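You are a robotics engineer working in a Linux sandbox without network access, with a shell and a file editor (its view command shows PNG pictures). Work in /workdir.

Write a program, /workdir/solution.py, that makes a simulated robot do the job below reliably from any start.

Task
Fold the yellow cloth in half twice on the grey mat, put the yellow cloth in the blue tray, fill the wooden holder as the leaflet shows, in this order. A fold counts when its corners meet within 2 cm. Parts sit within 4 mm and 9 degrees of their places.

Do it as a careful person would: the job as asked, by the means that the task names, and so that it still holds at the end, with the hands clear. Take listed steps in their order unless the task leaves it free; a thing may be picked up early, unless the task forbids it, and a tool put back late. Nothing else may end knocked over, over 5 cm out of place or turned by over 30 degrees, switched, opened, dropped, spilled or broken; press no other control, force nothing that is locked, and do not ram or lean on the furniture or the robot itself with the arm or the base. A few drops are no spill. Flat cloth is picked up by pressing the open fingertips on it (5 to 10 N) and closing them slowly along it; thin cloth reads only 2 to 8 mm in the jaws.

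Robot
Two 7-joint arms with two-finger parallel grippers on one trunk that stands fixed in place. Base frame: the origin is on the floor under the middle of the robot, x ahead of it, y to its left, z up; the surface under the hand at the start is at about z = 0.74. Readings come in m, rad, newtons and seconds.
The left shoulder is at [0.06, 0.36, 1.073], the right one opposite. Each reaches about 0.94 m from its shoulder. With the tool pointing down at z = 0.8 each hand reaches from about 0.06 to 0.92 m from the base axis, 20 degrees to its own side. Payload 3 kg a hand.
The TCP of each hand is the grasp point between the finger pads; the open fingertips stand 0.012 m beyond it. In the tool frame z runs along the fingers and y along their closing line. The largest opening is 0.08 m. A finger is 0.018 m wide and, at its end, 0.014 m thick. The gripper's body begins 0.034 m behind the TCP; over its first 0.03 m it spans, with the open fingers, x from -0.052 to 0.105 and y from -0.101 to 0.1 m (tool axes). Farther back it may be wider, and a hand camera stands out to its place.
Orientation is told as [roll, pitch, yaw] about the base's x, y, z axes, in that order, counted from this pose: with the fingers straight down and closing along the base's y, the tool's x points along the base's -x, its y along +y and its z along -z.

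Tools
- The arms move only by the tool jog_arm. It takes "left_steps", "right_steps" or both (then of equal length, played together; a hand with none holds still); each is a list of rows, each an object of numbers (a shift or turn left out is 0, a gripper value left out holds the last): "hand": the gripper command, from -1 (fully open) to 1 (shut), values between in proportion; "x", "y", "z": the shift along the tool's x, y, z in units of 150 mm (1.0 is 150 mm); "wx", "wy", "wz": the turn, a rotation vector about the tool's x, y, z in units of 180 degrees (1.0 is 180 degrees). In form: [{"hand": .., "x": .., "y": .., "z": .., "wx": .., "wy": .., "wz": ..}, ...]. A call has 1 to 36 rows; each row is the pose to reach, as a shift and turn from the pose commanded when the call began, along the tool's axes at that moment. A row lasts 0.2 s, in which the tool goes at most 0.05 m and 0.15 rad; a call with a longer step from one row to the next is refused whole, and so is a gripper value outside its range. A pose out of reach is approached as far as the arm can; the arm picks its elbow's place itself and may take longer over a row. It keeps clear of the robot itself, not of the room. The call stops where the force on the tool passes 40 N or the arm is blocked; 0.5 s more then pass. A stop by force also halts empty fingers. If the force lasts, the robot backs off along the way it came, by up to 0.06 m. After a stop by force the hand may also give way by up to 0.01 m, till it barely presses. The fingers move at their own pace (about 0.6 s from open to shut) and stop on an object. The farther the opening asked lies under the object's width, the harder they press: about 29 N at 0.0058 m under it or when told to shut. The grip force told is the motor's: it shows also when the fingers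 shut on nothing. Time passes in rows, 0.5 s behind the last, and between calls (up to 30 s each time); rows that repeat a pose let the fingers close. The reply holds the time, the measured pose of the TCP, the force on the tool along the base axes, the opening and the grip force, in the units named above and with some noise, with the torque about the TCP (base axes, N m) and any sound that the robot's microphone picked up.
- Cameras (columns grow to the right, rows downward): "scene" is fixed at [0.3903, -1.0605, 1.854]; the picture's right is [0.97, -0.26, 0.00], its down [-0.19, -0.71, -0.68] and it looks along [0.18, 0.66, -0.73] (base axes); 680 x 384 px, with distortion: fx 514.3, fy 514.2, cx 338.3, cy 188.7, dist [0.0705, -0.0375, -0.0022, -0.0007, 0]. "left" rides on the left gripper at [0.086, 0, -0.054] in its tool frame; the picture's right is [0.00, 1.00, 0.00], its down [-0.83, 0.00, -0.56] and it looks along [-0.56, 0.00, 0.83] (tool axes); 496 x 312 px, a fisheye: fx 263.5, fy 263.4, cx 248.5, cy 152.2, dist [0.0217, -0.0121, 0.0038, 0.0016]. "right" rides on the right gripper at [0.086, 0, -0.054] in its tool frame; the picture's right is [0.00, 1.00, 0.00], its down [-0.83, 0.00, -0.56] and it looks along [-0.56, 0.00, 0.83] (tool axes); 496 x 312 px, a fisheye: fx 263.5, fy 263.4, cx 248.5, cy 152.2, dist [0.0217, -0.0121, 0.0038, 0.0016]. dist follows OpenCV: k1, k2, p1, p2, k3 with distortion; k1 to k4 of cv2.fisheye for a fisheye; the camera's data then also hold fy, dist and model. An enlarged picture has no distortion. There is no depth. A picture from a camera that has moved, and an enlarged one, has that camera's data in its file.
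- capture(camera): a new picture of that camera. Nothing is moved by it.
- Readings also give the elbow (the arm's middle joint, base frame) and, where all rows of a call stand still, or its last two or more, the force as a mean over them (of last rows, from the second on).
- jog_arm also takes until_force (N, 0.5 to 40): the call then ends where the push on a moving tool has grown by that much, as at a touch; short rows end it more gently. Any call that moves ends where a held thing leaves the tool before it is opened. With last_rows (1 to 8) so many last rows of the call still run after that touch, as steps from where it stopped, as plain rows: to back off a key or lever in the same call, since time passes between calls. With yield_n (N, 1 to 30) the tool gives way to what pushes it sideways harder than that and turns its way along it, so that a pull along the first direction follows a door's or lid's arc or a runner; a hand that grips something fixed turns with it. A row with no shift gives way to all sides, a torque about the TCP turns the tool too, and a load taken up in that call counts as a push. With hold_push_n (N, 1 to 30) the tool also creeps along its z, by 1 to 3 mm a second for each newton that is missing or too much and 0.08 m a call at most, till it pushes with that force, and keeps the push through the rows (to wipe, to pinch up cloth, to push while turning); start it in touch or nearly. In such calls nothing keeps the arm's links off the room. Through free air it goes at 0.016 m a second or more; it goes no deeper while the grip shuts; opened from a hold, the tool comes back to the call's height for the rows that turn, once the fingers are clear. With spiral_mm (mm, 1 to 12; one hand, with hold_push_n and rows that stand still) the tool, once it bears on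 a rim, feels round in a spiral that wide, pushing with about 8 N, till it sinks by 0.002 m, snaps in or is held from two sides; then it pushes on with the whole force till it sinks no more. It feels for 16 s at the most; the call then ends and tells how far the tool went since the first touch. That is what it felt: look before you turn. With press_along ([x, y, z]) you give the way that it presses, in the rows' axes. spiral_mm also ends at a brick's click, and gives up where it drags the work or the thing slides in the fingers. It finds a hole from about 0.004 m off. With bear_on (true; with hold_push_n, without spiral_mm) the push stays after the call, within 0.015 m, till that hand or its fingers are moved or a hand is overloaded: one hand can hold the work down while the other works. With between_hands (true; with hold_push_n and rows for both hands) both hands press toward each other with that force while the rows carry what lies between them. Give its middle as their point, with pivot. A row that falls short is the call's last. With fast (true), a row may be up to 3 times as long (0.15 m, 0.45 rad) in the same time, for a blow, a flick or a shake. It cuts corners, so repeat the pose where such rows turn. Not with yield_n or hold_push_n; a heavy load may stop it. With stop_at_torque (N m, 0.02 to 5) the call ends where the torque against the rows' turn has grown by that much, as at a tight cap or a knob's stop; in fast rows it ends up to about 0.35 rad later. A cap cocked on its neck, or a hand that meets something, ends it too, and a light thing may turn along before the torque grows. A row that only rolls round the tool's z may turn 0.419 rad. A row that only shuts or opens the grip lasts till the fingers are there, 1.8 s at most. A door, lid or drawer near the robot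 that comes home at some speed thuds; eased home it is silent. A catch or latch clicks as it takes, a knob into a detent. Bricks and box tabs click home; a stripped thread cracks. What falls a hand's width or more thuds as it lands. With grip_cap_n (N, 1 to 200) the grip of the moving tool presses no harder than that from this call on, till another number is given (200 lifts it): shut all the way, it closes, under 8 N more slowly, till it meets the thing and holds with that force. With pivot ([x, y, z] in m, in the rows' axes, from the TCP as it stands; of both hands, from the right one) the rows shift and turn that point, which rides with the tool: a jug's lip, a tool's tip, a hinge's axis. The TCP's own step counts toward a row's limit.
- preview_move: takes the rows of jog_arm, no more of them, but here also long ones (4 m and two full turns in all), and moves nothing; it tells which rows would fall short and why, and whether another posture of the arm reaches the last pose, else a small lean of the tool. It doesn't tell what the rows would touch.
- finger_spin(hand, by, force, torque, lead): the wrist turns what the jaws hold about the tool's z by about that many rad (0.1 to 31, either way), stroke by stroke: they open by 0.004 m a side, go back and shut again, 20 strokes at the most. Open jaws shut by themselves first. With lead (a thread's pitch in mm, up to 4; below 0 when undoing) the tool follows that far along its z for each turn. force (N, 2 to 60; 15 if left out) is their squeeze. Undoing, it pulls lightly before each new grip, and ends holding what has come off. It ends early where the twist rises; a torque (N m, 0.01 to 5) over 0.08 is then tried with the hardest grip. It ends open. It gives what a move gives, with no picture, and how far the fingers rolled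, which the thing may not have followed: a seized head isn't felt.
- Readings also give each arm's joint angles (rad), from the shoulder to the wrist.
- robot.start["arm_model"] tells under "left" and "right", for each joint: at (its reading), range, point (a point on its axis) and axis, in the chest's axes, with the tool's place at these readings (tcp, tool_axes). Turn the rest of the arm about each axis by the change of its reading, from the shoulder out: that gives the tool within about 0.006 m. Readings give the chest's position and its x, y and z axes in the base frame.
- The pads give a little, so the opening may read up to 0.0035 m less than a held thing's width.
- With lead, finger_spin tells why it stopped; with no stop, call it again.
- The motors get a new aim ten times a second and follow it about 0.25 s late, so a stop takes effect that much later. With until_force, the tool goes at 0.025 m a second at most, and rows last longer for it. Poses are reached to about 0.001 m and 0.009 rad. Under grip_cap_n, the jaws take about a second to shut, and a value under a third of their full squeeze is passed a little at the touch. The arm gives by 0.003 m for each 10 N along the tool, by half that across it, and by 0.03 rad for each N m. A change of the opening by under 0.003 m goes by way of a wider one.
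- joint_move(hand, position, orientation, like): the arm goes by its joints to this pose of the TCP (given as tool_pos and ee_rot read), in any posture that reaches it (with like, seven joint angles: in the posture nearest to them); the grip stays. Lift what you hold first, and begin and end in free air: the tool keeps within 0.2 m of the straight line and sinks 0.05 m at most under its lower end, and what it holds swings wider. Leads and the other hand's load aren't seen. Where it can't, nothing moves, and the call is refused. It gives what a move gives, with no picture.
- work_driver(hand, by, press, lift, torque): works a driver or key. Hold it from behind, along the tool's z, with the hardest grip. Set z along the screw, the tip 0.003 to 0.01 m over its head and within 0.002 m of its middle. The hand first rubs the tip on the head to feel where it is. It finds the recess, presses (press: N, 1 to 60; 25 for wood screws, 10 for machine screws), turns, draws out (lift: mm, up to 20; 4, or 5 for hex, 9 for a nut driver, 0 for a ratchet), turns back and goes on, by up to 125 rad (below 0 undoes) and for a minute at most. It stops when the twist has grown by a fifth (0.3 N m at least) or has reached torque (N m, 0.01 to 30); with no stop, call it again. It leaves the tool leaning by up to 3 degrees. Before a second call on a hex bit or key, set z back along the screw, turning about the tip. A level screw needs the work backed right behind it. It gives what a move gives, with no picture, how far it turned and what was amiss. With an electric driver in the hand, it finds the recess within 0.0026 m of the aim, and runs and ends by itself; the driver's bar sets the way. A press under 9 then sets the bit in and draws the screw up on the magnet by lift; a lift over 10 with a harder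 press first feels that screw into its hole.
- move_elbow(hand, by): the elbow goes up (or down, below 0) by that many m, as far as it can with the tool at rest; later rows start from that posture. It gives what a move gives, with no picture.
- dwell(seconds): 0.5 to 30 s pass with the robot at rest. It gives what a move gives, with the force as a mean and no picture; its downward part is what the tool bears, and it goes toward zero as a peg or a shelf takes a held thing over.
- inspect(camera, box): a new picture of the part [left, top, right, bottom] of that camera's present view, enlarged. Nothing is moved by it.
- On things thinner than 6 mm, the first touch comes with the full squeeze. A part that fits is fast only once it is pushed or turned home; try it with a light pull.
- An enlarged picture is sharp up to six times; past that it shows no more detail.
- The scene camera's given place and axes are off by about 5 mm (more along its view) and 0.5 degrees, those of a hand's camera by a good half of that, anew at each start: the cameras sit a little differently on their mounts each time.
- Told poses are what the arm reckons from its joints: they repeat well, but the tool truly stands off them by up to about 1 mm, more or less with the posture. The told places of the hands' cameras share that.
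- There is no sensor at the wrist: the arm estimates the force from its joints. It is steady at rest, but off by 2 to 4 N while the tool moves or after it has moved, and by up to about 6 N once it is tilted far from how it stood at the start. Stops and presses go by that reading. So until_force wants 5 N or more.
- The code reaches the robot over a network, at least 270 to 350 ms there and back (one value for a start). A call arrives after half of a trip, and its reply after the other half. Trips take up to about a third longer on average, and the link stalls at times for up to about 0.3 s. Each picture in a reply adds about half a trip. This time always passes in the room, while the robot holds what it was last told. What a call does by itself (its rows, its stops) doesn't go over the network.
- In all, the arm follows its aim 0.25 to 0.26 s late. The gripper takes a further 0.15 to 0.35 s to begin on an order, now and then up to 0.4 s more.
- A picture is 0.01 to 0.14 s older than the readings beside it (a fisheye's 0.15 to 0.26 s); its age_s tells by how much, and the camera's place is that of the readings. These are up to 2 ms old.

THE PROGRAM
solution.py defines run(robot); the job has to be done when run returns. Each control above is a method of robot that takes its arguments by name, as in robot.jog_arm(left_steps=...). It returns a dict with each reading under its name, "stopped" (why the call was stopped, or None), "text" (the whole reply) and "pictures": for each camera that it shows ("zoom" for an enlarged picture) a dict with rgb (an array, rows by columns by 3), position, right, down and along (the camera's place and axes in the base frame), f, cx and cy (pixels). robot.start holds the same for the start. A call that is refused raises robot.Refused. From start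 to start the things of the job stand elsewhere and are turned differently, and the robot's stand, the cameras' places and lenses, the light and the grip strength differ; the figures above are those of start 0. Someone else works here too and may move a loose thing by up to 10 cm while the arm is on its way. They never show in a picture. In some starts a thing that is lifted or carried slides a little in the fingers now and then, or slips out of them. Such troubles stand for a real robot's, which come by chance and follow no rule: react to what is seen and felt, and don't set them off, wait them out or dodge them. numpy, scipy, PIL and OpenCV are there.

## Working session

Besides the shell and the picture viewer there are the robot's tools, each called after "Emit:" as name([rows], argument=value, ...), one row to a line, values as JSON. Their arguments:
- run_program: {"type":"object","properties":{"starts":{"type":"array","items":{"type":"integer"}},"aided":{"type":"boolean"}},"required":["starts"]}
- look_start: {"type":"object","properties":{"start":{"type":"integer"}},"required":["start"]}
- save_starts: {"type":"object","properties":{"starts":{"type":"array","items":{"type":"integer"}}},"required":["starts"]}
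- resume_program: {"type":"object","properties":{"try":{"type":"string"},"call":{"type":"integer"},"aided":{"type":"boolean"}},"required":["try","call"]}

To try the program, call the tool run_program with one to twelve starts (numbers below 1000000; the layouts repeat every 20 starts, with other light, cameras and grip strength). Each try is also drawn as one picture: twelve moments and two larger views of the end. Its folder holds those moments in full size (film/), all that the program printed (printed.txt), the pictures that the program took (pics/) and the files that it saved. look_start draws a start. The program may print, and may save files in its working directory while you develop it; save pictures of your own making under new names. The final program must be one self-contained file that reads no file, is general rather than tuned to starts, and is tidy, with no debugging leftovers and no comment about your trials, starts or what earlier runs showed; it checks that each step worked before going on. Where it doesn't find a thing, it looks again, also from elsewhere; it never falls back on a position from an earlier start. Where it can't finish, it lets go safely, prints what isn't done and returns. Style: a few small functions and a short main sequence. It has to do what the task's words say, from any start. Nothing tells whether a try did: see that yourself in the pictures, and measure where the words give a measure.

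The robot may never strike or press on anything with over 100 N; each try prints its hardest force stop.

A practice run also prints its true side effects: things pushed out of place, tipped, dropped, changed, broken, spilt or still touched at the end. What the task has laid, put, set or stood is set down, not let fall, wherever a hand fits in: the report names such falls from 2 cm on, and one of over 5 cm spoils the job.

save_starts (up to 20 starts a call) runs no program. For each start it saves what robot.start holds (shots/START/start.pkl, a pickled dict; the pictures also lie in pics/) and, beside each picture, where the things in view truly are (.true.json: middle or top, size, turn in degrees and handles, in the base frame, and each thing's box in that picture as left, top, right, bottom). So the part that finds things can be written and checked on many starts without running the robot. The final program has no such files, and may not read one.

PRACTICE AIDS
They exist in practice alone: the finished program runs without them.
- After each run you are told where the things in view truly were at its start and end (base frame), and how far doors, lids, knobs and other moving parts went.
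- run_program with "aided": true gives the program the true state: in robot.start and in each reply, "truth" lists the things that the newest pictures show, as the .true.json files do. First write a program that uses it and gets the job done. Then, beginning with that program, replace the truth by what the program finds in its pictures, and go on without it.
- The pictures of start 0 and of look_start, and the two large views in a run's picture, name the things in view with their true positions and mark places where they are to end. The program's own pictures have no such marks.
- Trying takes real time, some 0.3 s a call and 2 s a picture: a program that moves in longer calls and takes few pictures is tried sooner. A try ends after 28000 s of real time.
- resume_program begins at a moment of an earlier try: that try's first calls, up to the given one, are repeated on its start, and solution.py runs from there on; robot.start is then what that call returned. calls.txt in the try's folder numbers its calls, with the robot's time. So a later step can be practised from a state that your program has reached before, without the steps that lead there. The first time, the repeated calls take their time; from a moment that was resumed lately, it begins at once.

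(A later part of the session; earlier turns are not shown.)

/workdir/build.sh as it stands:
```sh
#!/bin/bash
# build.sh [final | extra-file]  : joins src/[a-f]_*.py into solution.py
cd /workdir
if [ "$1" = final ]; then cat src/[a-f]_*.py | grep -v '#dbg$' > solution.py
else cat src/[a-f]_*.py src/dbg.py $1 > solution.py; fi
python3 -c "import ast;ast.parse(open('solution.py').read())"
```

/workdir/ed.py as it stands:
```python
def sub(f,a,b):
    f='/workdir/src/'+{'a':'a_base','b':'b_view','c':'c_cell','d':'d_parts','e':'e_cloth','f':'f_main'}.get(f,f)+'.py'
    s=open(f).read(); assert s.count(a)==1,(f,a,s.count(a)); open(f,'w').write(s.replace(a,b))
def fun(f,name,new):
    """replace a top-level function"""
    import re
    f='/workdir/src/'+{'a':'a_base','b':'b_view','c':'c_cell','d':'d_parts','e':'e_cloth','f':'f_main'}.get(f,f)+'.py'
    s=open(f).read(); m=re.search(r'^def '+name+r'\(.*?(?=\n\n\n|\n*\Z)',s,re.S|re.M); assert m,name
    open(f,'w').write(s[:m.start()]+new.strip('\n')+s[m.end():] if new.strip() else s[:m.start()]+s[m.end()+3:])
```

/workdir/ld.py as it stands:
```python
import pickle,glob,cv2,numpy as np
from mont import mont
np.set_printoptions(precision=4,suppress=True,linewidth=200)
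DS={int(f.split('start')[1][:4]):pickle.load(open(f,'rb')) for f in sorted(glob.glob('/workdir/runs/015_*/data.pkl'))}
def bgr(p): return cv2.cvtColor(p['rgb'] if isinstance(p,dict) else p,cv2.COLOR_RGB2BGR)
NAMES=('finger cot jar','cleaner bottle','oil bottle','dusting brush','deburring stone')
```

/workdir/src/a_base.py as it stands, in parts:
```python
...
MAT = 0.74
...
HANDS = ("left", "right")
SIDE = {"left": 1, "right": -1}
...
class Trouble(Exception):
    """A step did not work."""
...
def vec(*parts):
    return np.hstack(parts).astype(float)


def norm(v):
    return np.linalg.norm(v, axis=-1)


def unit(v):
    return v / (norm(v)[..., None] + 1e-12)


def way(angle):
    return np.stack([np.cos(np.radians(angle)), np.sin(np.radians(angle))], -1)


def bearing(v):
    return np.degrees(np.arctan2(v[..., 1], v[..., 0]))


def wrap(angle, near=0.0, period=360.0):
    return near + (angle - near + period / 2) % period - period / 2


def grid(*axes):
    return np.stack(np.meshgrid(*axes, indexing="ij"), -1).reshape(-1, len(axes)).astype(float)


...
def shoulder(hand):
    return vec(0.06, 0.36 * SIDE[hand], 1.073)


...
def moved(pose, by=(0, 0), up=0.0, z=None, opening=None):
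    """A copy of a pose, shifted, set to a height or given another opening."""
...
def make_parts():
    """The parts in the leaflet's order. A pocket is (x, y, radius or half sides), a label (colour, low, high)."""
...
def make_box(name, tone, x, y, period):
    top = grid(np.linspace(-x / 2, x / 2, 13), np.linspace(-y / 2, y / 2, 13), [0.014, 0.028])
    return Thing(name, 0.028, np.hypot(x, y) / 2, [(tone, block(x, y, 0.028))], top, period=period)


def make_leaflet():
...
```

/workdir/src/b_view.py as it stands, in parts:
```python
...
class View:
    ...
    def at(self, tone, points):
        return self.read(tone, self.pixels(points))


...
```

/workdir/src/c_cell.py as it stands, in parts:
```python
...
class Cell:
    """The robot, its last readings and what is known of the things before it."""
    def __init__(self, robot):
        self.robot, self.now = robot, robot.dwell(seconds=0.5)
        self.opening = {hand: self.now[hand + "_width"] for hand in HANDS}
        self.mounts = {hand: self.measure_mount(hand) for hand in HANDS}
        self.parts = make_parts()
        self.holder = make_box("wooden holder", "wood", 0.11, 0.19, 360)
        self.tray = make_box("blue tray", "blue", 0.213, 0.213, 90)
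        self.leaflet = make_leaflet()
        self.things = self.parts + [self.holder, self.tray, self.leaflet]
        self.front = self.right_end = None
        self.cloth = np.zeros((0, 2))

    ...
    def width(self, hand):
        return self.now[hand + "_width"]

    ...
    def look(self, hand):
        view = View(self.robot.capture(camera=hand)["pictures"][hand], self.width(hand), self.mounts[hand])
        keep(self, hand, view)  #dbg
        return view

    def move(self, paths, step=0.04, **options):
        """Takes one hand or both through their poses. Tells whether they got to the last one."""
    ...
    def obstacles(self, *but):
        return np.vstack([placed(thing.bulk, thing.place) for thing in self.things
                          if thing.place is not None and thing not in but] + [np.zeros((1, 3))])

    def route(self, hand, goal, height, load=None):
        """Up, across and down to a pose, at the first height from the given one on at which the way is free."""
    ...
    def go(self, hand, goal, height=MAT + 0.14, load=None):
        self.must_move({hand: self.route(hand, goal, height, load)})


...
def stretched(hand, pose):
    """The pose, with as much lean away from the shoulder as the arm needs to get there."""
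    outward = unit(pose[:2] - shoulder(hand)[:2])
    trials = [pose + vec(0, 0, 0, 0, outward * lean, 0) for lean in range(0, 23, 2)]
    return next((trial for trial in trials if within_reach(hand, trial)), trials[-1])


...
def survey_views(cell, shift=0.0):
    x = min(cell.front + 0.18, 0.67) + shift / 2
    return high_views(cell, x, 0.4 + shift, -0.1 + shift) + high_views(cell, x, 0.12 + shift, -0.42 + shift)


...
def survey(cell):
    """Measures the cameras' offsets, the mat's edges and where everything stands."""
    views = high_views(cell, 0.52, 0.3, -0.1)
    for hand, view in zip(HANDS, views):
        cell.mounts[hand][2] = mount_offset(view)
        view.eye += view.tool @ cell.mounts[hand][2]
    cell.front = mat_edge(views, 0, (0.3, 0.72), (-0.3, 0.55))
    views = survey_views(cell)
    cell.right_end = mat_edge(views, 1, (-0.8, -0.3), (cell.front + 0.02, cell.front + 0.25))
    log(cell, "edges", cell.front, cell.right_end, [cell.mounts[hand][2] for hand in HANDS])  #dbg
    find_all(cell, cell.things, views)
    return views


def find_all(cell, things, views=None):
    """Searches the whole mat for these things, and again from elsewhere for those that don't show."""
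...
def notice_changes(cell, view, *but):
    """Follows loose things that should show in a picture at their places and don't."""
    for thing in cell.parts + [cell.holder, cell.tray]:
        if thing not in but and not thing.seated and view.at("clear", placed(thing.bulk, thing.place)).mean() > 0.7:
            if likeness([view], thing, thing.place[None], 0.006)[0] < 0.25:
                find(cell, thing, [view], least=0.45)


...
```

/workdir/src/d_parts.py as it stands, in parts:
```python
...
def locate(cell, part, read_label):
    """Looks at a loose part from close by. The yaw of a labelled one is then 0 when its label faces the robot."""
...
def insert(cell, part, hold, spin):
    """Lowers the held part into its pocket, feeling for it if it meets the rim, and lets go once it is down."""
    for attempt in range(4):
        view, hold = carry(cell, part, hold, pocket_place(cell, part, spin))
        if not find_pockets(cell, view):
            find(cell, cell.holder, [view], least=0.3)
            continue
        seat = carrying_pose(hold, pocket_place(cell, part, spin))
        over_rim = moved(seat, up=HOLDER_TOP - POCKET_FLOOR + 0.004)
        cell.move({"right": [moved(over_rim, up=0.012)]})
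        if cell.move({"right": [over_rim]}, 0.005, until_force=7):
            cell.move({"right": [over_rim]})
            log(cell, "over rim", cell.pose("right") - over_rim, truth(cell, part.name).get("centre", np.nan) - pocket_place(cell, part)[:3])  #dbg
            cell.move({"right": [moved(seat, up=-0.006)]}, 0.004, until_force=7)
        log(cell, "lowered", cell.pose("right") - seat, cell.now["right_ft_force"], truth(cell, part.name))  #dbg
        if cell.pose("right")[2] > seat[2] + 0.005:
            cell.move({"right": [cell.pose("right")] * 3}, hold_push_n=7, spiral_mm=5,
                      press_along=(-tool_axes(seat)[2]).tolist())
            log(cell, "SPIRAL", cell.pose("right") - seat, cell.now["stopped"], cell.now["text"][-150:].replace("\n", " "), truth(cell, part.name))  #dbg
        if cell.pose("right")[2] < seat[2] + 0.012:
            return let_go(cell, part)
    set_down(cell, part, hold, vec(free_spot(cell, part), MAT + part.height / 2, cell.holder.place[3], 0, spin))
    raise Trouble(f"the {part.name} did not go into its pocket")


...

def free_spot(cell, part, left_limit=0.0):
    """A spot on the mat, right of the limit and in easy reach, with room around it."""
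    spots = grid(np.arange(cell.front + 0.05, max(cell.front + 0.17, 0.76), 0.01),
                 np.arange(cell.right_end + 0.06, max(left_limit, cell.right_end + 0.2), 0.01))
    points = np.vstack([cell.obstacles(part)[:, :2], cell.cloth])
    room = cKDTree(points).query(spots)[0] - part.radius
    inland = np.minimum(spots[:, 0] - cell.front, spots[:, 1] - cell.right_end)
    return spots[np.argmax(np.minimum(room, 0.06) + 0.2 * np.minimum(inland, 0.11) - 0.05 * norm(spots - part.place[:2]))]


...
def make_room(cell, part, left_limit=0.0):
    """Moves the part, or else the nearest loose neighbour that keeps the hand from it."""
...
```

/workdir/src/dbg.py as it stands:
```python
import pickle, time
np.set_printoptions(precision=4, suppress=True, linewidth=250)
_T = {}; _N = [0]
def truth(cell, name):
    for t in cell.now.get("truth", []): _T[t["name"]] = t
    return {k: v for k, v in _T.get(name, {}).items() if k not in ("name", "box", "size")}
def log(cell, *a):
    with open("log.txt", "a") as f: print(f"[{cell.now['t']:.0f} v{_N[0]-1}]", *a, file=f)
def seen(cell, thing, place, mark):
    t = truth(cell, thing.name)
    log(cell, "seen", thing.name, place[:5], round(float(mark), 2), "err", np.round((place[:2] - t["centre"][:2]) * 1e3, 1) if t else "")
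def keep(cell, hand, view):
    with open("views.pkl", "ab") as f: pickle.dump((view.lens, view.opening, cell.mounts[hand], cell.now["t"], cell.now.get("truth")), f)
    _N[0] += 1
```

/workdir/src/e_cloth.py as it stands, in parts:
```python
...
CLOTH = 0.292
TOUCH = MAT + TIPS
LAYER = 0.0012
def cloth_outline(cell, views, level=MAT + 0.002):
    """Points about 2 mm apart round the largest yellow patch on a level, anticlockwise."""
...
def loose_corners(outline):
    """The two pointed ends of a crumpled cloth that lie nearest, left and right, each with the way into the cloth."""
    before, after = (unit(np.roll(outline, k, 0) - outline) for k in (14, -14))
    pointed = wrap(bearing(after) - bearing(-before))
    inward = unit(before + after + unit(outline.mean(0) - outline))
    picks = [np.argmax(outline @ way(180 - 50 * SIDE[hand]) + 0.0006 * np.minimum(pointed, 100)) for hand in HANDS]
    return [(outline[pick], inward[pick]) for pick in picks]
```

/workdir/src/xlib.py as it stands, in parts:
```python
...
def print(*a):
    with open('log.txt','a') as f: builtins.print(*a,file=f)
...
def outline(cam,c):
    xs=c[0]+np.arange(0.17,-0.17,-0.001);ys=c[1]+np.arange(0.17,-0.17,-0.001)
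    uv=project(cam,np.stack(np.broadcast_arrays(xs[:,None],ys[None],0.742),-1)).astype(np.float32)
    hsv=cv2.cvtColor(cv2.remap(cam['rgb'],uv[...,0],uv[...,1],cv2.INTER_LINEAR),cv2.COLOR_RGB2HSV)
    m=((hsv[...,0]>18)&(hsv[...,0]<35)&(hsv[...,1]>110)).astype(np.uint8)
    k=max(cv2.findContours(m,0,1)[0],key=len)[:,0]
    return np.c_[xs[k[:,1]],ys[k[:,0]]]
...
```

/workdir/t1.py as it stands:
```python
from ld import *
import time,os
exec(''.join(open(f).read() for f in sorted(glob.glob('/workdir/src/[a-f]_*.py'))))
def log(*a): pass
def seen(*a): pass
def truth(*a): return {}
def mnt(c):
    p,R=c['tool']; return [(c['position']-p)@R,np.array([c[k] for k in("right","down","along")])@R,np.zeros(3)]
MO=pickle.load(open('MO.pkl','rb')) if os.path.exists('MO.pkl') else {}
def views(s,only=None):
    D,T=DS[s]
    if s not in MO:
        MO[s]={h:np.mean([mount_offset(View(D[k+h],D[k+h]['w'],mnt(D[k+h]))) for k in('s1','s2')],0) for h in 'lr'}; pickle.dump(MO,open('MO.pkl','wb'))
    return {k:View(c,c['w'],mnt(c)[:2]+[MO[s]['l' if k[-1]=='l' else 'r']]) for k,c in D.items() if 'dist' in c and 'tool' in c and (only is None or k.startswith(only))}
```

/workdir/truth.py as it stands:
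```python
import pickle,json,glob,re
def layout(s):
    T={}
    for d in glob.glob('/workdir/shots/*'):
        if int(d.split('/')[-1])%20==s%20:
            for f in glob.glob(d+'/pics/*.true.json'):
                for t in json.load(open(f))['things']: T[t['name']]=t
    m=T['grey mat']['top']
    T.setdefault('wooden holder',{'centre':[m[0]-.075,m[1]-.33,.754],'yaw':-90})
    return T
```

View /workdir/v/a.png

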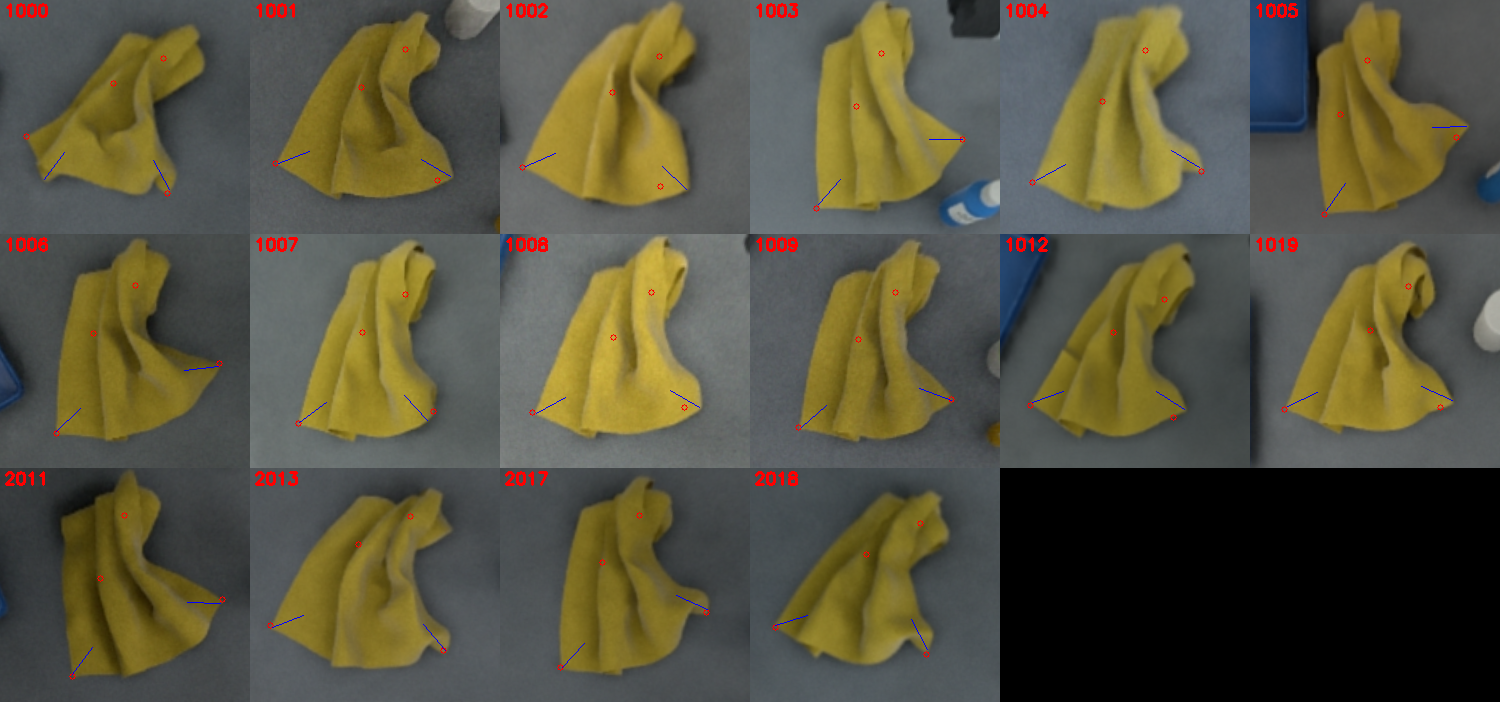

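```bash
cd /workdir && sed -i 's/way(180 - 50 \* SIDE\[hand\])/way(180 - 68 * SIDE[hand])/' src/e_cloth.py && cat >> src/e_cloth.py <<'E'
def square_up(outline):
    """A flat cloth's corners (near left, near right, far right, far left) and its ways ahead and to the left."""
    ahead, left = way(wrap(cv2.minAreaRect(np.float32(outline))[2], 0, 90) + vec(0, 90))
    diagonals = left - ahead, -left - ahead, ahead - left, ahead + left
    return outline[(outline @ np.transpose(diagonals)).argmax(0)], ahead, left


def is_neat(outline, depth, width):
    """Whether an outline is a rectangle of about these sides."""
    _, ahead, left = square_up(outline)
    sides = vec(np.ptp(outline @ ahead), np.ptp(outline @ left))
    return abs(sides - (depth, width)).max() < 0.028 and cv2.contourArea(np.float32(outline)) > 0.82 * sides.prod()


def lies_open(cell):
    """Whether a whole edge of the cloth lies straight on the mat, on the near side."""
    (near_left, near_right, _, _), ahead, _ = square_up(cell.cloth)
    hem = np.linspace(near_left, near_right, 20)
    return (abs(norm(near_left - near_right) - CLOTH) < 0.022 and cKDTree(cell.cloth).query(hem)[0].max() < 0.012
            and hem[:, 0].min() > cell.front + 0.012 and np.ptp(cell.cloth @ ahead) > 0.19)


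def look_at_cloth(cell, level=MAT + 0.002):
    """Takes the cloth's outline from straight above, following it if it isn't where it was."""
    for _ in range(3):
        x, y = aim = (cell.cloth.min(0) + cell.cloth.max(0)) / 2
        goals = {"left": vec(x, y, 1.02, 0, -15, 0, 0.08), "right": vec(cell.front + 0.08, min(y - 0.33, -0.2), 1.02, 90, 0, 0, 0.08)}
        cell.move({hand: cell.route(hand, stretched(hand, goal), 1.0) for hand, goal in goals.items()})
        view = cell.look("left")
        notice_changes(cell, view)
        try:
            cell.cloth = cloth_outline(cell, [view], level)
        except Trouble:
            cell.cloth = cloth_outline(cell, survey_views(cell))
        log(cell, "LOOK", np.round(cv2.minAreaRect(np.float32(cell.cloth))[1], 3), round(cv2.contourArea(np.float32(cell.cloth)), 4), cloth_truth(cell))  #dbg
        if norm((cell.cloth.min(0) + cell.cloth.max(0)) / 2 - aim) < 0.05:
            return


def clear_lane(cell):
    """Picks a strip of the mat between tray and holder to work on, and stands aside the parts that crowd it."""
    lanes = np.arange(-0.15, 0.141, 0.005)
    boxes = cell.obstacles(cell.leaflet, *cell.parts)
    room = abs(boxes[(boxes[:, 0] < cell.front + 0.28) & (boxes[:, 2] > MAT), 1] - lanes[:, None]).min(1, initial=0.17)
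    cell.lane = lanes[np.argmax(room + 0.1 * lanes)]
    limit = min(cell.lane - 0.24, cell.cloth[:, 1].min() - 0.1)
    for _ in range(10):
        crowd = [part for part in cell.parts if part.place[1] + part.radius > limit]
        if not crowd:
            return
        part = max(crowd, key=lambda part: part.place[1])
        park(cell, "left")
        locate(cell, part, False)
        make_room(cell, part, limit - 0.01)
    raise Trouble("there is no room to fold the cloth")


def pinch(cell, hand, edge, inward, yaw, reach, layers=1):
    """Presses the open fingertips on either side of the cloth's edge and shuts the outer one on the inner."""
    opening, yaw = reach + 0.006, wrap(bearing(inward) - 90, yaw, 180)
    lean = np.degrees(0.001 * layers ** 0.6 / opening)
    pose = vec(edge + inward * (reach - opening / 2), TOUCH + layers * LAYER, yaw, inward * lean, opening)
    cell.go(hand, moved(pose, up=0.06))
    view = cell.look(hand)
    offsets = np.arange(-0.025, 0.05, 0.001)
    spots = edge + grid(offsets, np.linspace(-0.006, 0.006, 5)) @ (inward, way(yaw))
    covered = view.at("yellow", np.c_[spots, np.full(len(spots), MAT + 0.002)]).reshape(-1, 5).mean(1) > 0.4
    log(cell, "edge off", offsets[covered.argmax()], covered[-25:].mean())  #dbg
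    if abs(offsets[covered.argmax()]) > 0.02:
        raise Trouble("the cloth's edge is not where it was")
    pose = moved(pose, inward * offsets[covered.argmax()])
    cell.move({hand: [moved(pose, up=0.012)]}, 0.025)
    cell.move({hand: [moved(pose, up=-0.01)]}, 0.003, until_force=6)
    pose[2] = cell.pose(hand)[2]
    shut = moved(pose, inward * opening / 2, opening=0)
    cell.move({hand: [shut] * 3}, 0.0025, hold_push_n=7)
    cell.move({hand: [vec(shut[:2], TOUCH + 0.02, yaw, 0, 0, 0)]}, 0.01)
    log(cell, "PINCH", hand, layers, cell.width(hand), pose[2], cloth_truth(cell))  #dbg
    cell.look(hand)  #dbg
    if cell.width(hand) < 0.0008:
        raise Trouble("the fingers missed the cloth")


def hold_out(cell, span, spots, step=0.025, **options):
    """Moves both hands, a span apart across the lane, through spots (distance from the mat's edge, z)."""
    paths = {hand: [stretched(hand, vec(cell.front + x, cell.lane + SIDE[hand] * span / 2, z, -90 * SIDE[hand], 0, 0, 0))
                    for x, z in spots] for hand in HANDS}
    cell.move(paths, step, **options)
    check_grip(cell, *HANDS)


def check_grip(cell, *hands):
    if any(cell.width(hand) < 0.0008 for hand in hands):
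        raise Trouble("the cloth slipped")


def draw_onto_mat(cell, span):
    """Draws the hanging cloth over the table's edge till its hem lies on the mat. Gives the hem's corners."""
    z = 0.92
    hold_out(cell, span, [(-0.03, cell.pose("left")[2]), (-0.03, z), (0.19, z)])
    for _ in range(4):
        cell.cloth = cloth_outline(cell, [cell.look(hand) for hand in HANDS])
        short = cell.front + 0.04 - cell.cloth[:, 0].min()
        log(cell, "drawn", short, cloth_truth(cell))  #dbg
        if short < 0.012:
            break
        z += short
        hold_out(cell, span, [(0.19, z)])
    return [cell.cloth[np.argmax(cell.cloth @ (-1, SIDE[hand]))] for hand in HANDS]


def release(cell, outward, *hands):
    """Opens the jaws by the outer finger alone and lifts them off the cloth."""
    poses = {hand: cell.pose(hand) for hand in hands}
    cell.move({hand: [moved(pose, outward * 0.02, 0.004, opening=0.04)] * 3 for hand, pose in poses.items()}, 0.005)
    cell.move({hand: [moved(pose, outward * 0.02, 0.05, opening=0.04)] for hand, pose in poses.items()}, 0.02)


def spread(cell):
    """Lifts the cloth by its two near ends, pulls them apart and draws it onto the mat."""
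    (left_end, left_way), (right_end, right_way) = loose_corners(cell.cloth)
    pinch(cell, "left", left_end, left_way, -90, 0.038)
    apart = unit(left_end - right_end)
    aside = max(0.2, norm(left_end - right_end))
    cell.move({"left": [vec(right_end + apart * aside, TOUCH + 0.03, bearing(apart) - 180, 0, 0, 0)]}, 0.02)
    pinch(cell, "right", right_end, right_way, 110, 0.038)
    hold_out(cell, 0.19, [(0.12, 1.1)])
    hold_out(cell, 0.28, [(0.12, 1.1)], 0.004, until_force=5)
    span = cell.pose("left")[1] - cell.pose("right")[1] - 0.008
    log(cell, "span", span, cloth_truth(cell))  #dbg
    draw_onto_mat(cell, span)
    hold_out(cell, span, [(0.27, TOUCH + 0.03)])
    release(cell, vec(0, 0), *HANDS)
    cell.cloth = grid(cell.front + vec(0.03, 0.3), cell.lane + vec(-0.15, 0.15))


def lay_edge(cell, edges, inward, reach, layers, arc):
    """Brings the held edge through an arc (distance, height) down on the one below, lets go and strokes it flat."""
    arc = arc + [(0.12, 0.1), (reach + 0.035, 0.06), (reach + 0.005, 0.024), (reach - 0.002, 0.006 + layers * LAYER)]
    lean = inward * VAR["lean"]
    cell.move({hand: [vec(edge + inward * a, TOUCH + h, wrap(bearing(inward) - 90, cell.pose(hand)[3], 180), lean * (a < 0.13), 0)
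                      for a, h in arc] for hand, edge in edges.items()}, 0.015)
    check_grip(cell, *edges)
    log(cell, "laid", cloth_truth(cell))  #dbg
    for hand in edges: cell.look(hand)  #dbg
    release(cell, -inward, *edges)
    log(cell, "released", cloth_truth(cell))  #dbg
    for hand in edges: cell.look(hand)  #dbg
    stroke(cell, edges, inward, TOUCH + 0.003 + layers * LAYER)


def stroke(cell, edges, inward, z, beyond=0.01):
    """Wipes the shut fingertips out over the cloth's edge, just above the flat layers, to lay a curled hem down."""
    paths = {}
    for hand, edge in edges.items():
        start = vec(edge + inward * 0.075, z, wrap(bearing(inward) - 90, cell.pose(hand)[3], 180), 0, 0, 0)
        end = moved(start, -inward * (0.075 + beyond))
        paths[hand] = [moved(start, up=0.04)] * 4 + [start, end, moved(end, up=0.05)]
    cell.move(paths, 0.012)
    log(cell, "stroked", cloth_truth(cell))  #dbg


def fold_once(cell):
    """Takes the near edge in both hands, draws the cloth onto the mat anew and lays that edge on the hem."""
    corners, ahead, left = square_up(cell.cloth)
    inset, reach = VAR["inset"], VAR["reach"]
    span = norm(corners[0] - corners[1]) - 2 * inset - 0.002
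    for hand, corner in zip(HANDS, corners):
        pinch(cell, hand, corner - left * inset * SIDE[hand], ahead, -90 * SIDE[hand], reach)
    hold_out(cell, span, [(0.15, 1.08)])
    hem = draw_onto_mat(cell, span)
    left = unit(hem[0] - hem[1])
    log(cell, "hem", hem)  #dbg
    if abs(norm(hem[0] - hem[1]) - CLOTH) > 0.025:
        raise Trouble("the hem does not lie straight")
    ahead, cell.folds = way(bearing(left) - 90), 1
    cell.cloth = np.vstack([hem, hem + ahead * CLOTH / 2])
    lay_edge(cell, {hand: np.mean(hem, 0) + left * SIDE[hand] * span / 2 for hand in HANDS}, ahead, reach, 2, [(0.16, 0.12)])


def fold_again(cell):
    """Takes both layers in the middle of the left edge and lays them on the right edge."""
    corners, ahead, left = square_up(cell.cloth)
    start, goal = (edge_middle(cell.cloth, side * left) for side in (1, -1))
    length, reach = norm(start - goal), 0.038
    pinch(cell, "left", start, -left, 0, reach, 2)
    cell.folds, cell.cloth = 2, cell.cloth[(cell.cloth - goal) @ left < length / 2]
    lay_edge(cell, {"left": goal}, left, reach, 4, [(length - 0.05, 0.05), (length - 0.09, 0.09), (length / 2, 0.11)])


def edge_middle(outline, outward):
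    """The middle of the side of a rectangular outline that faces that way."""
    along = way(bearing(outward) + 90)
    side = outline[outline @ outward > (outline @ outward).max() - 0.04]
    middle = ((side @ along).min() + (side @ along).max()) / 2
    return along * middle + outward * np.median(side[abs(side @ along - middle) < 0.05] @ outward)


def stow(cell):
    """Takes all four layers in the middle of the right edge and lays the packet in the tray, its fold first."""
    _, _, inward = square_up(cell.cloth)
    reach, drop = 0.045, 0.105
    pinch(cell, "left", edge_middle(cell.cloth, -inward), inward, 0, reach, 4)
    start = cell.pose("left")
    cell.move({"left": [moved(start, inward * a * drop, z=TOUCH + h) for a, h in ((0.3, 0.7 * drop), (0.8, drop), (0.8, drop + 0.06))]}, 0.015)
    log(cell, "lifted", cloth_truth(cell))  #dbg
    cell.look("left")  #dbg
    yaw = wrap(cell.tray.place[3], 0, 90)
    inward = way(yaw + 90)
    fold = cell.tray.place[:2] + inward * (CLOTH / 4 + 0.008)
    arc = (0.01, drop + 0.06), (0.01, drop + 0.013), (-0.05, drop - 0.021), (-0.8 * drop, 0.4 * drop + 0.004), (-drop, 0.016)
    cell.move({"left": [stretched("left", vec(fold + inward * a, TOUCH + h, yaw, 0, 0, 0)) for a, h in arc]}, 0.012)
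    check_grip(cell, "left")
    log(cell, "laid", cloth_truth(cell))  #dbg
    cell.look("left")  #dbg
    release(cell, -inward, "left")
    log(cell, "released", cloth_truth(cell))  #dbg
    cell.look("left")  #dbg
    stroke(cell, {"left": fold - inward * CLOTH / 2}, inward, TOUCH + 0.007 + 4 * LAYER, 0.005)
    cell.cloth = cell.tray.place[None, :2]


E
python3 - <<'E'
from ed import *
sub('c','''        self.front = self.right_end = None
        self.cloth = np.zeros((0, 2))''','''        self.front = self.right_end = self.lane = None
        self.cloth, self.folds = np.zeros((0, 2)), 0''')
sub('c','''    find_all(cell, cell.things, views)
    return views''','''    find_all(cell, cell.things, views)
    cell.cloth = cloth_outline(cell, views)''')
fun('d','free_spot','''
def free_spot(cell, part, left_limit=0.0):
    """A spot on the mat, right of the limit and in easy reach, with room around it."""
    spots = grid(cell.front + np.arange(0.06, 0.33, 0.01), np.arange(cell.right_end + 0.06, 0, 0.01))
    room = cKDTree(np.vstack([cell.obstacles(part)[:, :2], cell.cloth])).query(spots)[0] - part.radius
    inland = np.minimum(spots[:, 0] - cell.front, spots[:, 1] - cell.right_end)
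    excess = np.maximum(spots[:, 1] + part.radius - left_limit, norm(spots - shoulder("right")[:2]) - 0.76).clip(0)
    return spots[np.argmax(room.clip(max=0.06) + 0.2 * inland.clip(max=0.11) - 0.05 * norm(spots - part.place[:2]) - 9 * excess)]
''')
sub('e','''        start = vec(edge + inward * 0.075, z, wrap(bearing(inward) - 90, cell.pose(hand)[3], 180), 0, 0, 0)
        end = moved(start, -inward * (0.075 + beyond))
''','''        yaw = wrap(bearing(inward) - 90, cell.pose(hand)[3], 180)
        start, end = (stretched(hand, vec(edge + inward * a, z, yaw, 0, 0, 0)) for a in (0.075, -beyond))
''')
E
cat >> src/dbg.py <<'E'
VAR = {}
def cloth_truth(cell):
    t = truth(cell, "yellow cloth")
    if "own_corners" not in t: return ""
    c = np.array(t["own_corners"]); o = np.round((c - (0, 0, MAT)) * 1e3).astype(int)
    d = np.sort([norm(c[i] - c[j]) * 1e3 for i in range(4) for j in range(i)]).round()
    return f"| {' '.join('%d,%d,%d' % tuple(p) for p in o)} top {(t['top_z'] - MAT) * 1e3:.0f} open {t['lies_open']} d {d[0]:.0f} {d[1]:.0f} {d[5]:.0f}"
E
cat > x1.py <<'E'
def run(robot):
    rng = np.random.default_rng(int(robot.start["left_tool_pos"][0] * 1e4))
    VAR.update(lean=rng.choice([0, 16]), inset=rng.choice([.025, .04]), reach=.03)
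    cell = Cell(robot); log(cell, "VAR", VAR)
    try:
        survey(cell)
        look_at_cloth(cell)
        clear_lane(cell)
        for k in range(2):
            look_at_cloth(cell)
            if lies_open(cell): break
            spread(cell)
        else: look_at_cloth(cell)
        if not lies_open(cell): raise Trouble("not open")
        fold_once(cell); look_at_cloth(cell)
        fold_again(cell); look_at_cloth(cell)
        stow(cell); look_at_cloth(cell)
    except Trouble as t:
        print("Not done:", t); log(cell, "TROUBLE", t); cell.look("left"); cell.look("right")
E
cat > t7.py <<'E'
from t1 import *
from truth import layout
for s in range(20):
    T=layout(s); c=Cell.__new__(Cell); m=T['grey mat']['top']; c.front=m[0]-.353; c.right_end=m[1]-.64
    c.parts=make_parts(); c.holder=make_box("wooden holder","wood",.11,.19,360); c.tray=make_box("t","blue",.213,.213,90); c.leaflet=make_leaflet(); c.things=c.parts+[c.holder,c.tray,c.leaflet]
    for p in c.parts: p.place=vec(T[p.name]['centre'],T[p.name]['yaw']+90,0,0)
    c.holder.place=vec(T['wooden holder']['centre'],0,0,0); c.tray.place=vec(T['cloth tray']['top'][:2],.754,T['cloth tray']['yaw'],0,0)
    c.cloth=np.array(T['yellow cloth']['own_corners'])[:,:2]; out=[]
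    park=lambda *a:0; locate=lambda *a:0; pick=lambda *a:1
    def set_down(cell,part,hold,goal):
        part.place=vec(goal[:3],goal[3]+goal[5],0,0); out.append((part.name[:3],np.round(goal[:2],2).tolist(),round(float(cKDTree(cell.obstacles(part)[:,:2]).query(goal[:2])[0]-part.radius),3)))
    t=time.time()
    try: clear_lane(c)
    except Trouble as e: out.append(e)
    print(s,round(c.lane,3),out,round(time.time()-t,1))
E
./build.sh x1.py; python3 t7.py
```

```text
Traceback (most recent call last):
  File "/workdir/t7.py", line 13, in <module>
    try: clear_lane(c)
         ~~~~~~~~~~^^^
  File "<string>", line 925, in clear_lane
  File "<string>", line 430, in park
  File "<string>", line 377, in route
  File "<string>", line 323, in pose
AttributeError: 'Cell' object has no attribute 'now'
```

```bash
cd /workdir && sed -i '1s/.*/exec(open("t1.py").read())/' t7.py && python3 t7.py
```

```text
0 0.09 [('cle', [0.51, -0.19], 0.062), ('deb', [0.59, -0.17], 0.051)] 1.5
1 0.085 [('fin', [0.77, -0.46], 0.06), ('oil', [0.62, -0.18], 0.06)] 2.3
2 0.1 [] 0.0
3 0.095 [('cle', [0.64, -0.43], 0.06), ('oil', [0.73, -0.45], 0.061)] 1.8
4 0.12 [('deb', [0.73, -0.24], 0.056)] 0.1
5 -0.015 [('cle', [0.7, -0.46], 0.063), ('oil', [0.63, -0.32], 0.053), ('deb', [0.8, -0.45], 0.062)] 1.8
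6 0.025 [('cle', [0.57, -0.34], 0.063), ('fin', [0.58, -0.45], 0.064), ('dus', [0.52, -0.24], 0.062)] 2.2
7 0.135 [] 0.0
8 0.045 [('cle', [0.67, -0.43], 0.062)] 0.8
9 -0.01 [('oil', [0.6, -0.27], 0.061), ('fin', [0.73, -0.51], 0.063)] 1.9
10 0.09 [('deb', [0.53, -0.19], 0.06)] 0.1
11 0.075 [('cle', [0.68, -0.45], 0.06)] 1.0
12 0.005 [('oil', [0.59, -0.26], 0.1), ('cle', [0.57, -0.35], 0.06), ('deb', [0.65, -0.5], 0.063)] 2.0
13 0.055 [('cle', [0.72, -0.45], 0.063)] 0.9
14 0.055 [('fin', [0.7, -0.51], 0.06)] 1.0
15 0.02 [('cle', [0.62, -0.25], 0.065), ('deb', [0.63, -0.35], 0.06), ('dus', [0.59, -0.43], 0.066)] 1.7
16 0.03 [('cle', [0.54, -0.36], 0.06)] 1.0
17 0.04 [('cle', [0.54, -0.47], 0.06), ('deb', [0.64, -0.51], 0.061)] 1.0
18 0.14 [('deb', [0.68, -0.22], 0.056), ('cle', [0.69, -0.33], 0.063)] 1.0
19 0.12 [('fin', [0.7, -0.42], 0.06)] 0.9
```

```bash
cd /workdir && ./build.sh x1.py
```

```text
(no output)
```

Emit:
run_program(starts=[2022,2027,2024,2030,2020,2033,2036,2039], aided=true)

```text
start 2022: the program ran to its end; ended at 208 s after 103 calls; force stops 0; side effects: none; picture: runs/018_start2022/film.png
truly, at the start (base frame, m): yellow cloth middle [0.775, 0.117, 0.758], its own corners [[0.789, 0.141, 0.745], [0.832, 0.084, 0.741], [0.676, 0.083, 0.741], [0.699, 0.249, 0.742]], 34% lying open; grey mat top [0.93, 0.095, 0.74], turned -90.0 degrees; cloth tray top [0.784, 0.411, 0.744], turned -67.0 degrees; finger cot jar middle [0.678, -0.414, 0.769], turned 155.0 degrees; cleaner bottle middle [0.667, -0.159, 0.79], turned 149.0 degrees; oil bottle middle [0.81, -0.374, 0.787], turned -108.0 degrees; dusting brush middle [0.653, -0.237, 0.787], turned -105.0 degrees; deburring stone middle [0.745, -0.16, 0.777], turned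 -38.0 degrees
truly, at the end (base frame, m): yellow cloth middle [0.785, 0.42, 0.753], its own corners [[0.745, 0.325, 0.749], [0.742, 0.361, 0.745], [0.757, 0.361, 0.745], [0.765, 0.348, 0.781]], 26% lying open; grey mat top [0.93, 0.095, 0.74], turned -90.0 degrees; cloth tray top [0.784, 0.411, 0.744], turned -67.0 degrees; finger cot jar middle [0.678, -0.414, 0.769], turned 155.0 degrees; cleaner bottle middle [0.667, -0.159, 0.79], turned 149.0 degrees; oil bottle middle [0.81, -0.374, 0.787], turned -108.0 degrees; dusting brush middle [0.653, -0.237, 0.787], turned -105.0 degrees; deburring stone middle [0.745, -0.16, 0.777], turned -38.0 degrees; blue tray middle [0.784, 0.411, 0.754], turned -67.0 degrees; wooden holder middle [0.855, -0.235, 0.754], turned -90.0 degrees

start 2027: the program ran to its end; ended at 208 s after 102 calls; force stops 0; side effects: none; picture: runs/018_start2027/film.png
truly, at the start (base frame, m): yellow cloth middle [0.714, 0.106, 0.758], its own corners [[0.72, 0.129, 0.743], [0.766, 0.077, 0.741], [0.625, 0.044, 0.741], [0.611, 0.206, 0.742]], 29% lying open; grey mat top [0.88, 0.045, 0.74], turned -90.0 degrees; cloth tray top [0.828, 0.415, 0.744], turned -122.0 degrees; finger cot jar middle [0.589, -0.444, 0.769], turned 74.0 degrees; cleaner bottle middle [0.813, -0.14, 0.79], turned 68.0 degrees; oil bottle middle [0.731, -0.444, 0.787], turned 56.0 degrees; dusting brush middle [0.674, -0.264, 0.787], turned -123.0 degrees; deburring stone middle [0.719, -0.153, 0.777], turned -35.0 degrees; blue tray middle [0.828, 0.415, 0.754], turned -122.0 degrees; wooden holder middle [0.805, -0.285, 0.754], turned -90.0 degrees
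truly, at the end (base frame, m): yellow cloth middle [0.837, 0.426, 0.753], its own corners [[0.742, 0.4, 0.778], [0.782, 0.404, 0.745], [0.768, 0.404, 0.747], [0.764, 0.401, 0.771]], 27% lying open; grey mat top [0.88, 0.045, 0.74], turned -90.0 degrees; cloth tray top [0.828, 0.415, 0.744], turned -122.0 degrees; finger cot jar middle [0.589, -0.444, 0.769], turned 74.0 degrees; cleaner bottle middle [0.813, -0.14, 0.79], turned 68.0 degrees; oil bottle middle [0.731, -0.444, 0.787], turned 56.0 degrees; dusting brush middle [0.674, -0.264, 0.787], turned -123.0 degrees; deburring stone middle [0.719, -0.153, 0.777], turned -35.0 degrees; blue tray middle [0.828, 0.415, 0.754], turned -122.0 degrees; wooden holder middle [0.805, -0.285, 0.754], turned -90.0 degrees

start 2024: the program ran to its end; ended at 250 s after 119 calls; force stops 0; side effects: none; picture: runs/018_start2024/film.png
truly, at the start (base frame, m): yellow cloth middle [0.791, 0.09, 0.76], its own corners [[0.798, 0.121, 0.743], [0.859, 0.069, 0.741], [0.714, 0.002, 0.741], [0.701, 0.204, 0.741]], 32% lying open; grey mat top [0.93, 0.095, 0.74], turned -90.0 degrees; cloth tray top [0.787, 0.4, 0.744], turned -93.0 degrees; finger cot jar middle [0.867, -0.399, 0.769], turned -125.0 degrees; cleaner bottle middle [0.632, -0.199, 0.79], turned -25.0 degrees; oil bottle middle [0.695, -0.168, 0.787], turned 44.0 degrees; dusting brush middle [0.741, -0.327, 0.787], turned -81.0 degrees; deburring stone middle [0.787, -0.079, 0.777], turned -64.0 degrees; wooden holder middle [0.855, -0.235, 0.754], turned -90.0 degrees; blue tray middle [0.787, 0.4, 0.754], turned -93.0 degrees
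truly, at the end (base frame, m): yellow cloth middle [0.79, 0.396, 0.751], its own corners [[0.704, 0.323, 0.751], [0.734, 0.361, 0.745], [0.74, 0.352, 0.745], [0.741, 0.328, 0.753]], 28% lying open; grey mat top [0.93, 0.095, 0.74], turned -90.0 degrees; cloth tray top [0.787, 0.4, 0.744], turned -93.0 degrees; finger cot jar middle [0.867, -0.399, 0.769], turned -125.0 degrees; cleaner bottle middle [0.632, -0.199, 0.79], turned -25.0 degrees; oil bottle middle [0.695, -0.168, 0.787], turned 44.0 degrees; dusting brush middle [0.741, -0.327, 0.787], turned -81.0 degrees; deburring stone middle [0.704, -0.257, 0.777], turned 90.0 degrees; blue tray middle [0.787, 0.4, 0.754], turned -93.0 degrees; wooden holder middle [0.855, -0.235, 0.754], turned -90.0 degrees

start 2030: the program ran to its end; ended at 159 s after 86 calls; force stops 0; side effects: wiping cloth is still touched; picture: runs/018_start2030/film.png
truly, at the start (base frame, m): yellow cloth middle [0.545, 0.014, 0.757], its own corners [[0.543, 0.035, 0.741], [0.598, 0.002, 0.741], [0.456, -0.066, 0.741], [0.435, 0.106, 0.741]], 31% lying open; grey mat top [0.73, 0.045, 0.74], turned -90.0 degrees; cloth tray top [0.653, 0.371, 0.744], turned -89.0 degrees; finger cot jar middle [0.489, -0.409, 0.769], turned -170.0 degrees; cleaner bottle middle [0.465, -0.264, 0.79], turned -43.0 degrees; oil bottle middle [0.421, -0.466, 0.787], turned 9.0 degrees; dusting brush middle [0.538, -0.341, 0.787], turned -114.0 degrees; deburring stone middle [0.567, -0.164, 0.777], turned -81.0 degrees; blue tray middle [0.653, 0.371, 0.754], turned -89.0 degrees; wooden holder middle [0.655, -0.285, 0.754], turned -90.0 degrees
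truly, at the end (base frame, m): yellow cloth middle [0.527, 0.19, 0.832], its own corners [[0.568, 0.238, 1.0], [0.553, 0.243, 0.776], [0.418, 0.233, 0.741], [0.533, 0.226, 0.743]], 15% lying open; grey mat top [0.73, 0.045, 0.74], turned -90.0 degrees; cloth tray top [0.653, 0.371, 0.744], turned -89.0 degrees; finger cot jar middle [0.489, -0.409, 0.769], turned -170.0 degrees; cleaner bottle middle [0.465, -0.264, 0.79], turned -43.0 degrees; oil bottle middle [0.421, -0.466, 0.787], turned 9.0 degrees; dusting brush middle [0.538, -0.341, 0.787], turned -114.0 degrees; deburring stone middle [0.53, -0.212, 0.777], turned 91.0 degrees; blue tray middle [0.653, 0.371, 0.754], turned -89.0 degrees; wooden holder middle [0.655, -0.285, 0.754], turned -90.0 degrees
Not done: the hem does not lie straight

start 2020: the program ran to its end; ended at 107 s after 58 calls; force stops 0; side effects: wiping cloth is still touched; picture: runs/018_start2020/film.png
truly, at the start (base frame, m): yellow cloth middle [0.63, 0.097, 0.755], its own corners [[0.652, 0.12, 0.741], [0.682, 0.06, 0.741], [0.52, 0.056, 0.741], [0.588, 0.225, 0.743]], 27% lying open; grey mat top [0.78, 0.045, 0.74], turned -90.0 degrees; cloth tray top [0.591, 0.392, 0.744], turned -106.0 degrees; finger cot jar middle [0.632, -0.468, 0.769], turned -78.0 degrees; cleaner bottle middle [0.516, -0.148, 0.79], turned -97.0 degrees; oil bottle middle [0.49, -0.287, 0.787], turned -133.0 degrees; dusting brush middle [0.547, -0.328, 0.787], turned -91.0 degrees; deburring stone middle [0.575, -0.149, 0.777], turned -40.0 degrees; wooden holder middle [0.705, -0.285, 0.754], turned -90.0 degrees
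truly, at the end (base frame, m): yellow cloth middle [0.607, 0.163, 0.757], its own corners [[0.646, 0.127, 0.741], [0.692, 0.063, 0.761], [0.512, 0.094, 0.741], [0.529, 0.286, 0.753]], 28% lying open; grey mat top [0.78, 0.045, 0.74], turned -90.0 degrees; finger cot jar middle [0.632, -0.468, 0.769], turned -78.0 degrees; blue tray middle [0.591, 0.392, 0.754], turned -106.0 degrees; wooden holder middle [0.705, -0.285, 0.754], turned -90.0 degrees
Not done: the cloth's edge is not where it was

start 2033: the program ran to its end; ended at 252 s after 118 calls; force stops 0; side effects: none; picture: runs/018_start2033/film.png
truly, at the start (base frame, m): yellow cloth middle [0.697, 0.046, 0.755], its own corners [[0.72, 0.073, 0.741], [0.754, 0.01, 0.741], [0.593, -0.029, 0.741], [0.623, 0.179, 0.741]], 35% lying open; grey mat top [0.88, 0.045, 0.74], turned -90.0 degrees; cloth tray top [0.738, 0.366, 0.744], turned -68.0 degrees; finger cot jar middle [0.614, -0.264, 0.769], turned 45.0 degrees; cleaner bottle middle [0.683, -0.125, 0.79], turned 150.0 degrees; oil bottle middle [0.623, -0.447, 0.787], turned 80.0 degrees; dusting brush middle [0.69, -0.34, 0.787], turned -122.0 degrees; deburring stone middle [0.694, -0.272, 0.777], turned -91.0 degrees; blue tray middle [0.738, 0.366, 0.754], turned -68.0 degrees
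truly, at the end (base frame, m): yellow cloth middle [0.738, 0.381, 0.753], its own corners [[0.698, 0.284, 0.746], [0.729, 0.316, 0.747], [0.716, 0.308, 0.745], [0.719, 0.303, 0.778]], 26% lying open; grey mat top [0.88, 0.045, 0.74], turned -90.0 degrees; cloth tray top [0.738, 0.366, 0.744], turned -68.0 degrees; finger cot jar middle [0.614, -0.264, 0.769], turned 45.0 degrees; cleaner bottle middle [0.726, -0.457, 0.79], turned 149.0 degrees; oil bottle middle [0.623, -0.447, 0.787], turned 80.0 degrees; dusting brush middle [0.69, -0.34, 0.787], turned -122.0 degrees; deburring stone middle [0.694, -0.272, 0.777], turned -91.0 degrees; blue tray middle [0.738, 0.366, 0.754], turned -68.0 degrees; wooden holder middle [0.805, -0.285, 0.754], turned -90.0 degrees

start 2036: the program ran to its end; ended at 87 s after 43 calls; force stops 0; side effects: wiping cloth is still touched; picture: runs/018_start2036/film.png
truly, at the start (base frame, m): yellow cloth middle [0.607, -0.014, 0.756], its own corners [[0.604, 0.008, 0.741], [0.661, -0.028, 0.741], [0.534, -0.109, 0.741], [0.497, 0.073, 0.742]], 29% lying open; grey mat top [0.78, -0.005, 0.74], turned -90.0 degrees; cloth tray top [0.63, 0.327, 0.744], turned -78.0 degrees; finger cot jar middle [0.653, -0.475, 0.769], turned 14.0 degrees; cleaner bottle middle [0.552, -0.192, 0.79], turned -171.0 degrees; oil bottle middle [0.464, -0.518, 0.787], turned 0.0 degrees; dusting brush middle [0.614, -0.318, 0.787], turned -117.0 degrees; deburring stone middle [0.51, -0.255, 0.777], turned -47.0 degrees; wooden holder middle [0.705, -0.335, 0.754], turned -90.0 degrees
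truly, at the end (base frame, m): yellow cloth middle [0.585, 0.013, 0.758], its own corners [[0.602, 0.009, 0.741], [0.661, -0.028, 0.741], [0.484, -0.062, 0.741], [0.495, 0.087, 0.777]], 28% lying open; grey mat top [0.78, -0.005, 0.74], turned -90.0 degrees; finger cot jar middle [0.653, -0.475, 0.769], turned 14.0 degrees; cleaner bottle middle [0.536, -0.37, 0.79], turned -170.0 degrees; oil bottle middle [0.464, -0.518, 0.787], turned 0.0 degrees; dusting brush middle [0.614, -0.318, 0.787], turned -117.0 degrees; deburring stone middle [0.51, -0.255, 0.777], turned -47.0 degrees; blue tray middle [0.63, 0.327, 0.754], turned -78.0 degrees; wooden holder middle [0.705, -0.335, 0.754], turned -90.0 degrees
Not done: the cloth's edge is not where it was

start 2039: the program ran to its end; ended at 251 s after 124 calls; force stops 0; side effects: none; picture: runs/018_start2039/film.png
truly, at the start (base frame, m): yellow cloth middle [0.671, 0.134, 0.756], its own corners [[0.673, 0.147, 0.741], [0.726, 0.101, 0.741], [0.581, 0.062, 0.741], [0.579, 0.25, 0.742]], 31% lying open; grey mat top [0.83, 0.095, 0.74], turned -90.0 degrees; cloth tray top [0.609, 0.399, 0.744], turned -90.0 degrees; finger cot jar middle [0.673, 0.001, 0.769], turned 28.0 degrees; cleaner bottle middle [0.599, -0.38, 0.79], turned 5.0 degrees; oil bottle middle [0.605, -0.175, 0.787], turned -165.0 degrees; dusting brush middle [0.632, -0.301, 0.787], turned -110.0 degrees; deburring stone middle [0.619, -0.227, 0.777], turned -85.0 degrees; wooden holder middle [0.755, -0.235, 0.754], turned -90.0 degrees; blue tray middle [0.609, 0.399, 0.754], turned -90.0 degrees; leaflet middle [0.956, -0.285, 0.873], turned -97.0 degrees
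truly, at the end (base frame, m): yellow cloth middle [0.612, 0.392, 0.757], its own corners [[0.523, 0.334, 0.75], [0.548, 0.359, 0.745], [0.555, 0.367, 0.745], [0.557, 0.32, 0.763]], 26% lying open; grey mat top [0.83, 0.095, 0.74], turned -90.0 degrees; cloth tray top [0.609, 0.399, 0.744], turned -90.0 degrees; finger cot jar middle [0.696, -0.424, 0.769], turned 24.0 degrees; cleaner bottle middle [0.599, -0.38, 0.79], turned 5.0 degrees; oil bottle middle [0.605, -0.175, 0.787], turned -165.0 degrees; dusting brush middle [0.632, -0.301, 0.787], turned -110.0 degrees; deburring stone middle [0.619, -0.227, 0.777], turned -85.0 degrees; blue tray middle [0.609, 0.399, 0.754], turned -90.0 degrees; wooden holder middle [0.755, -0.235, 0.754], turned -90.0 degrees; leaflet middle [0.956, -0.285, 0.873], turned -97.0 degrees
```

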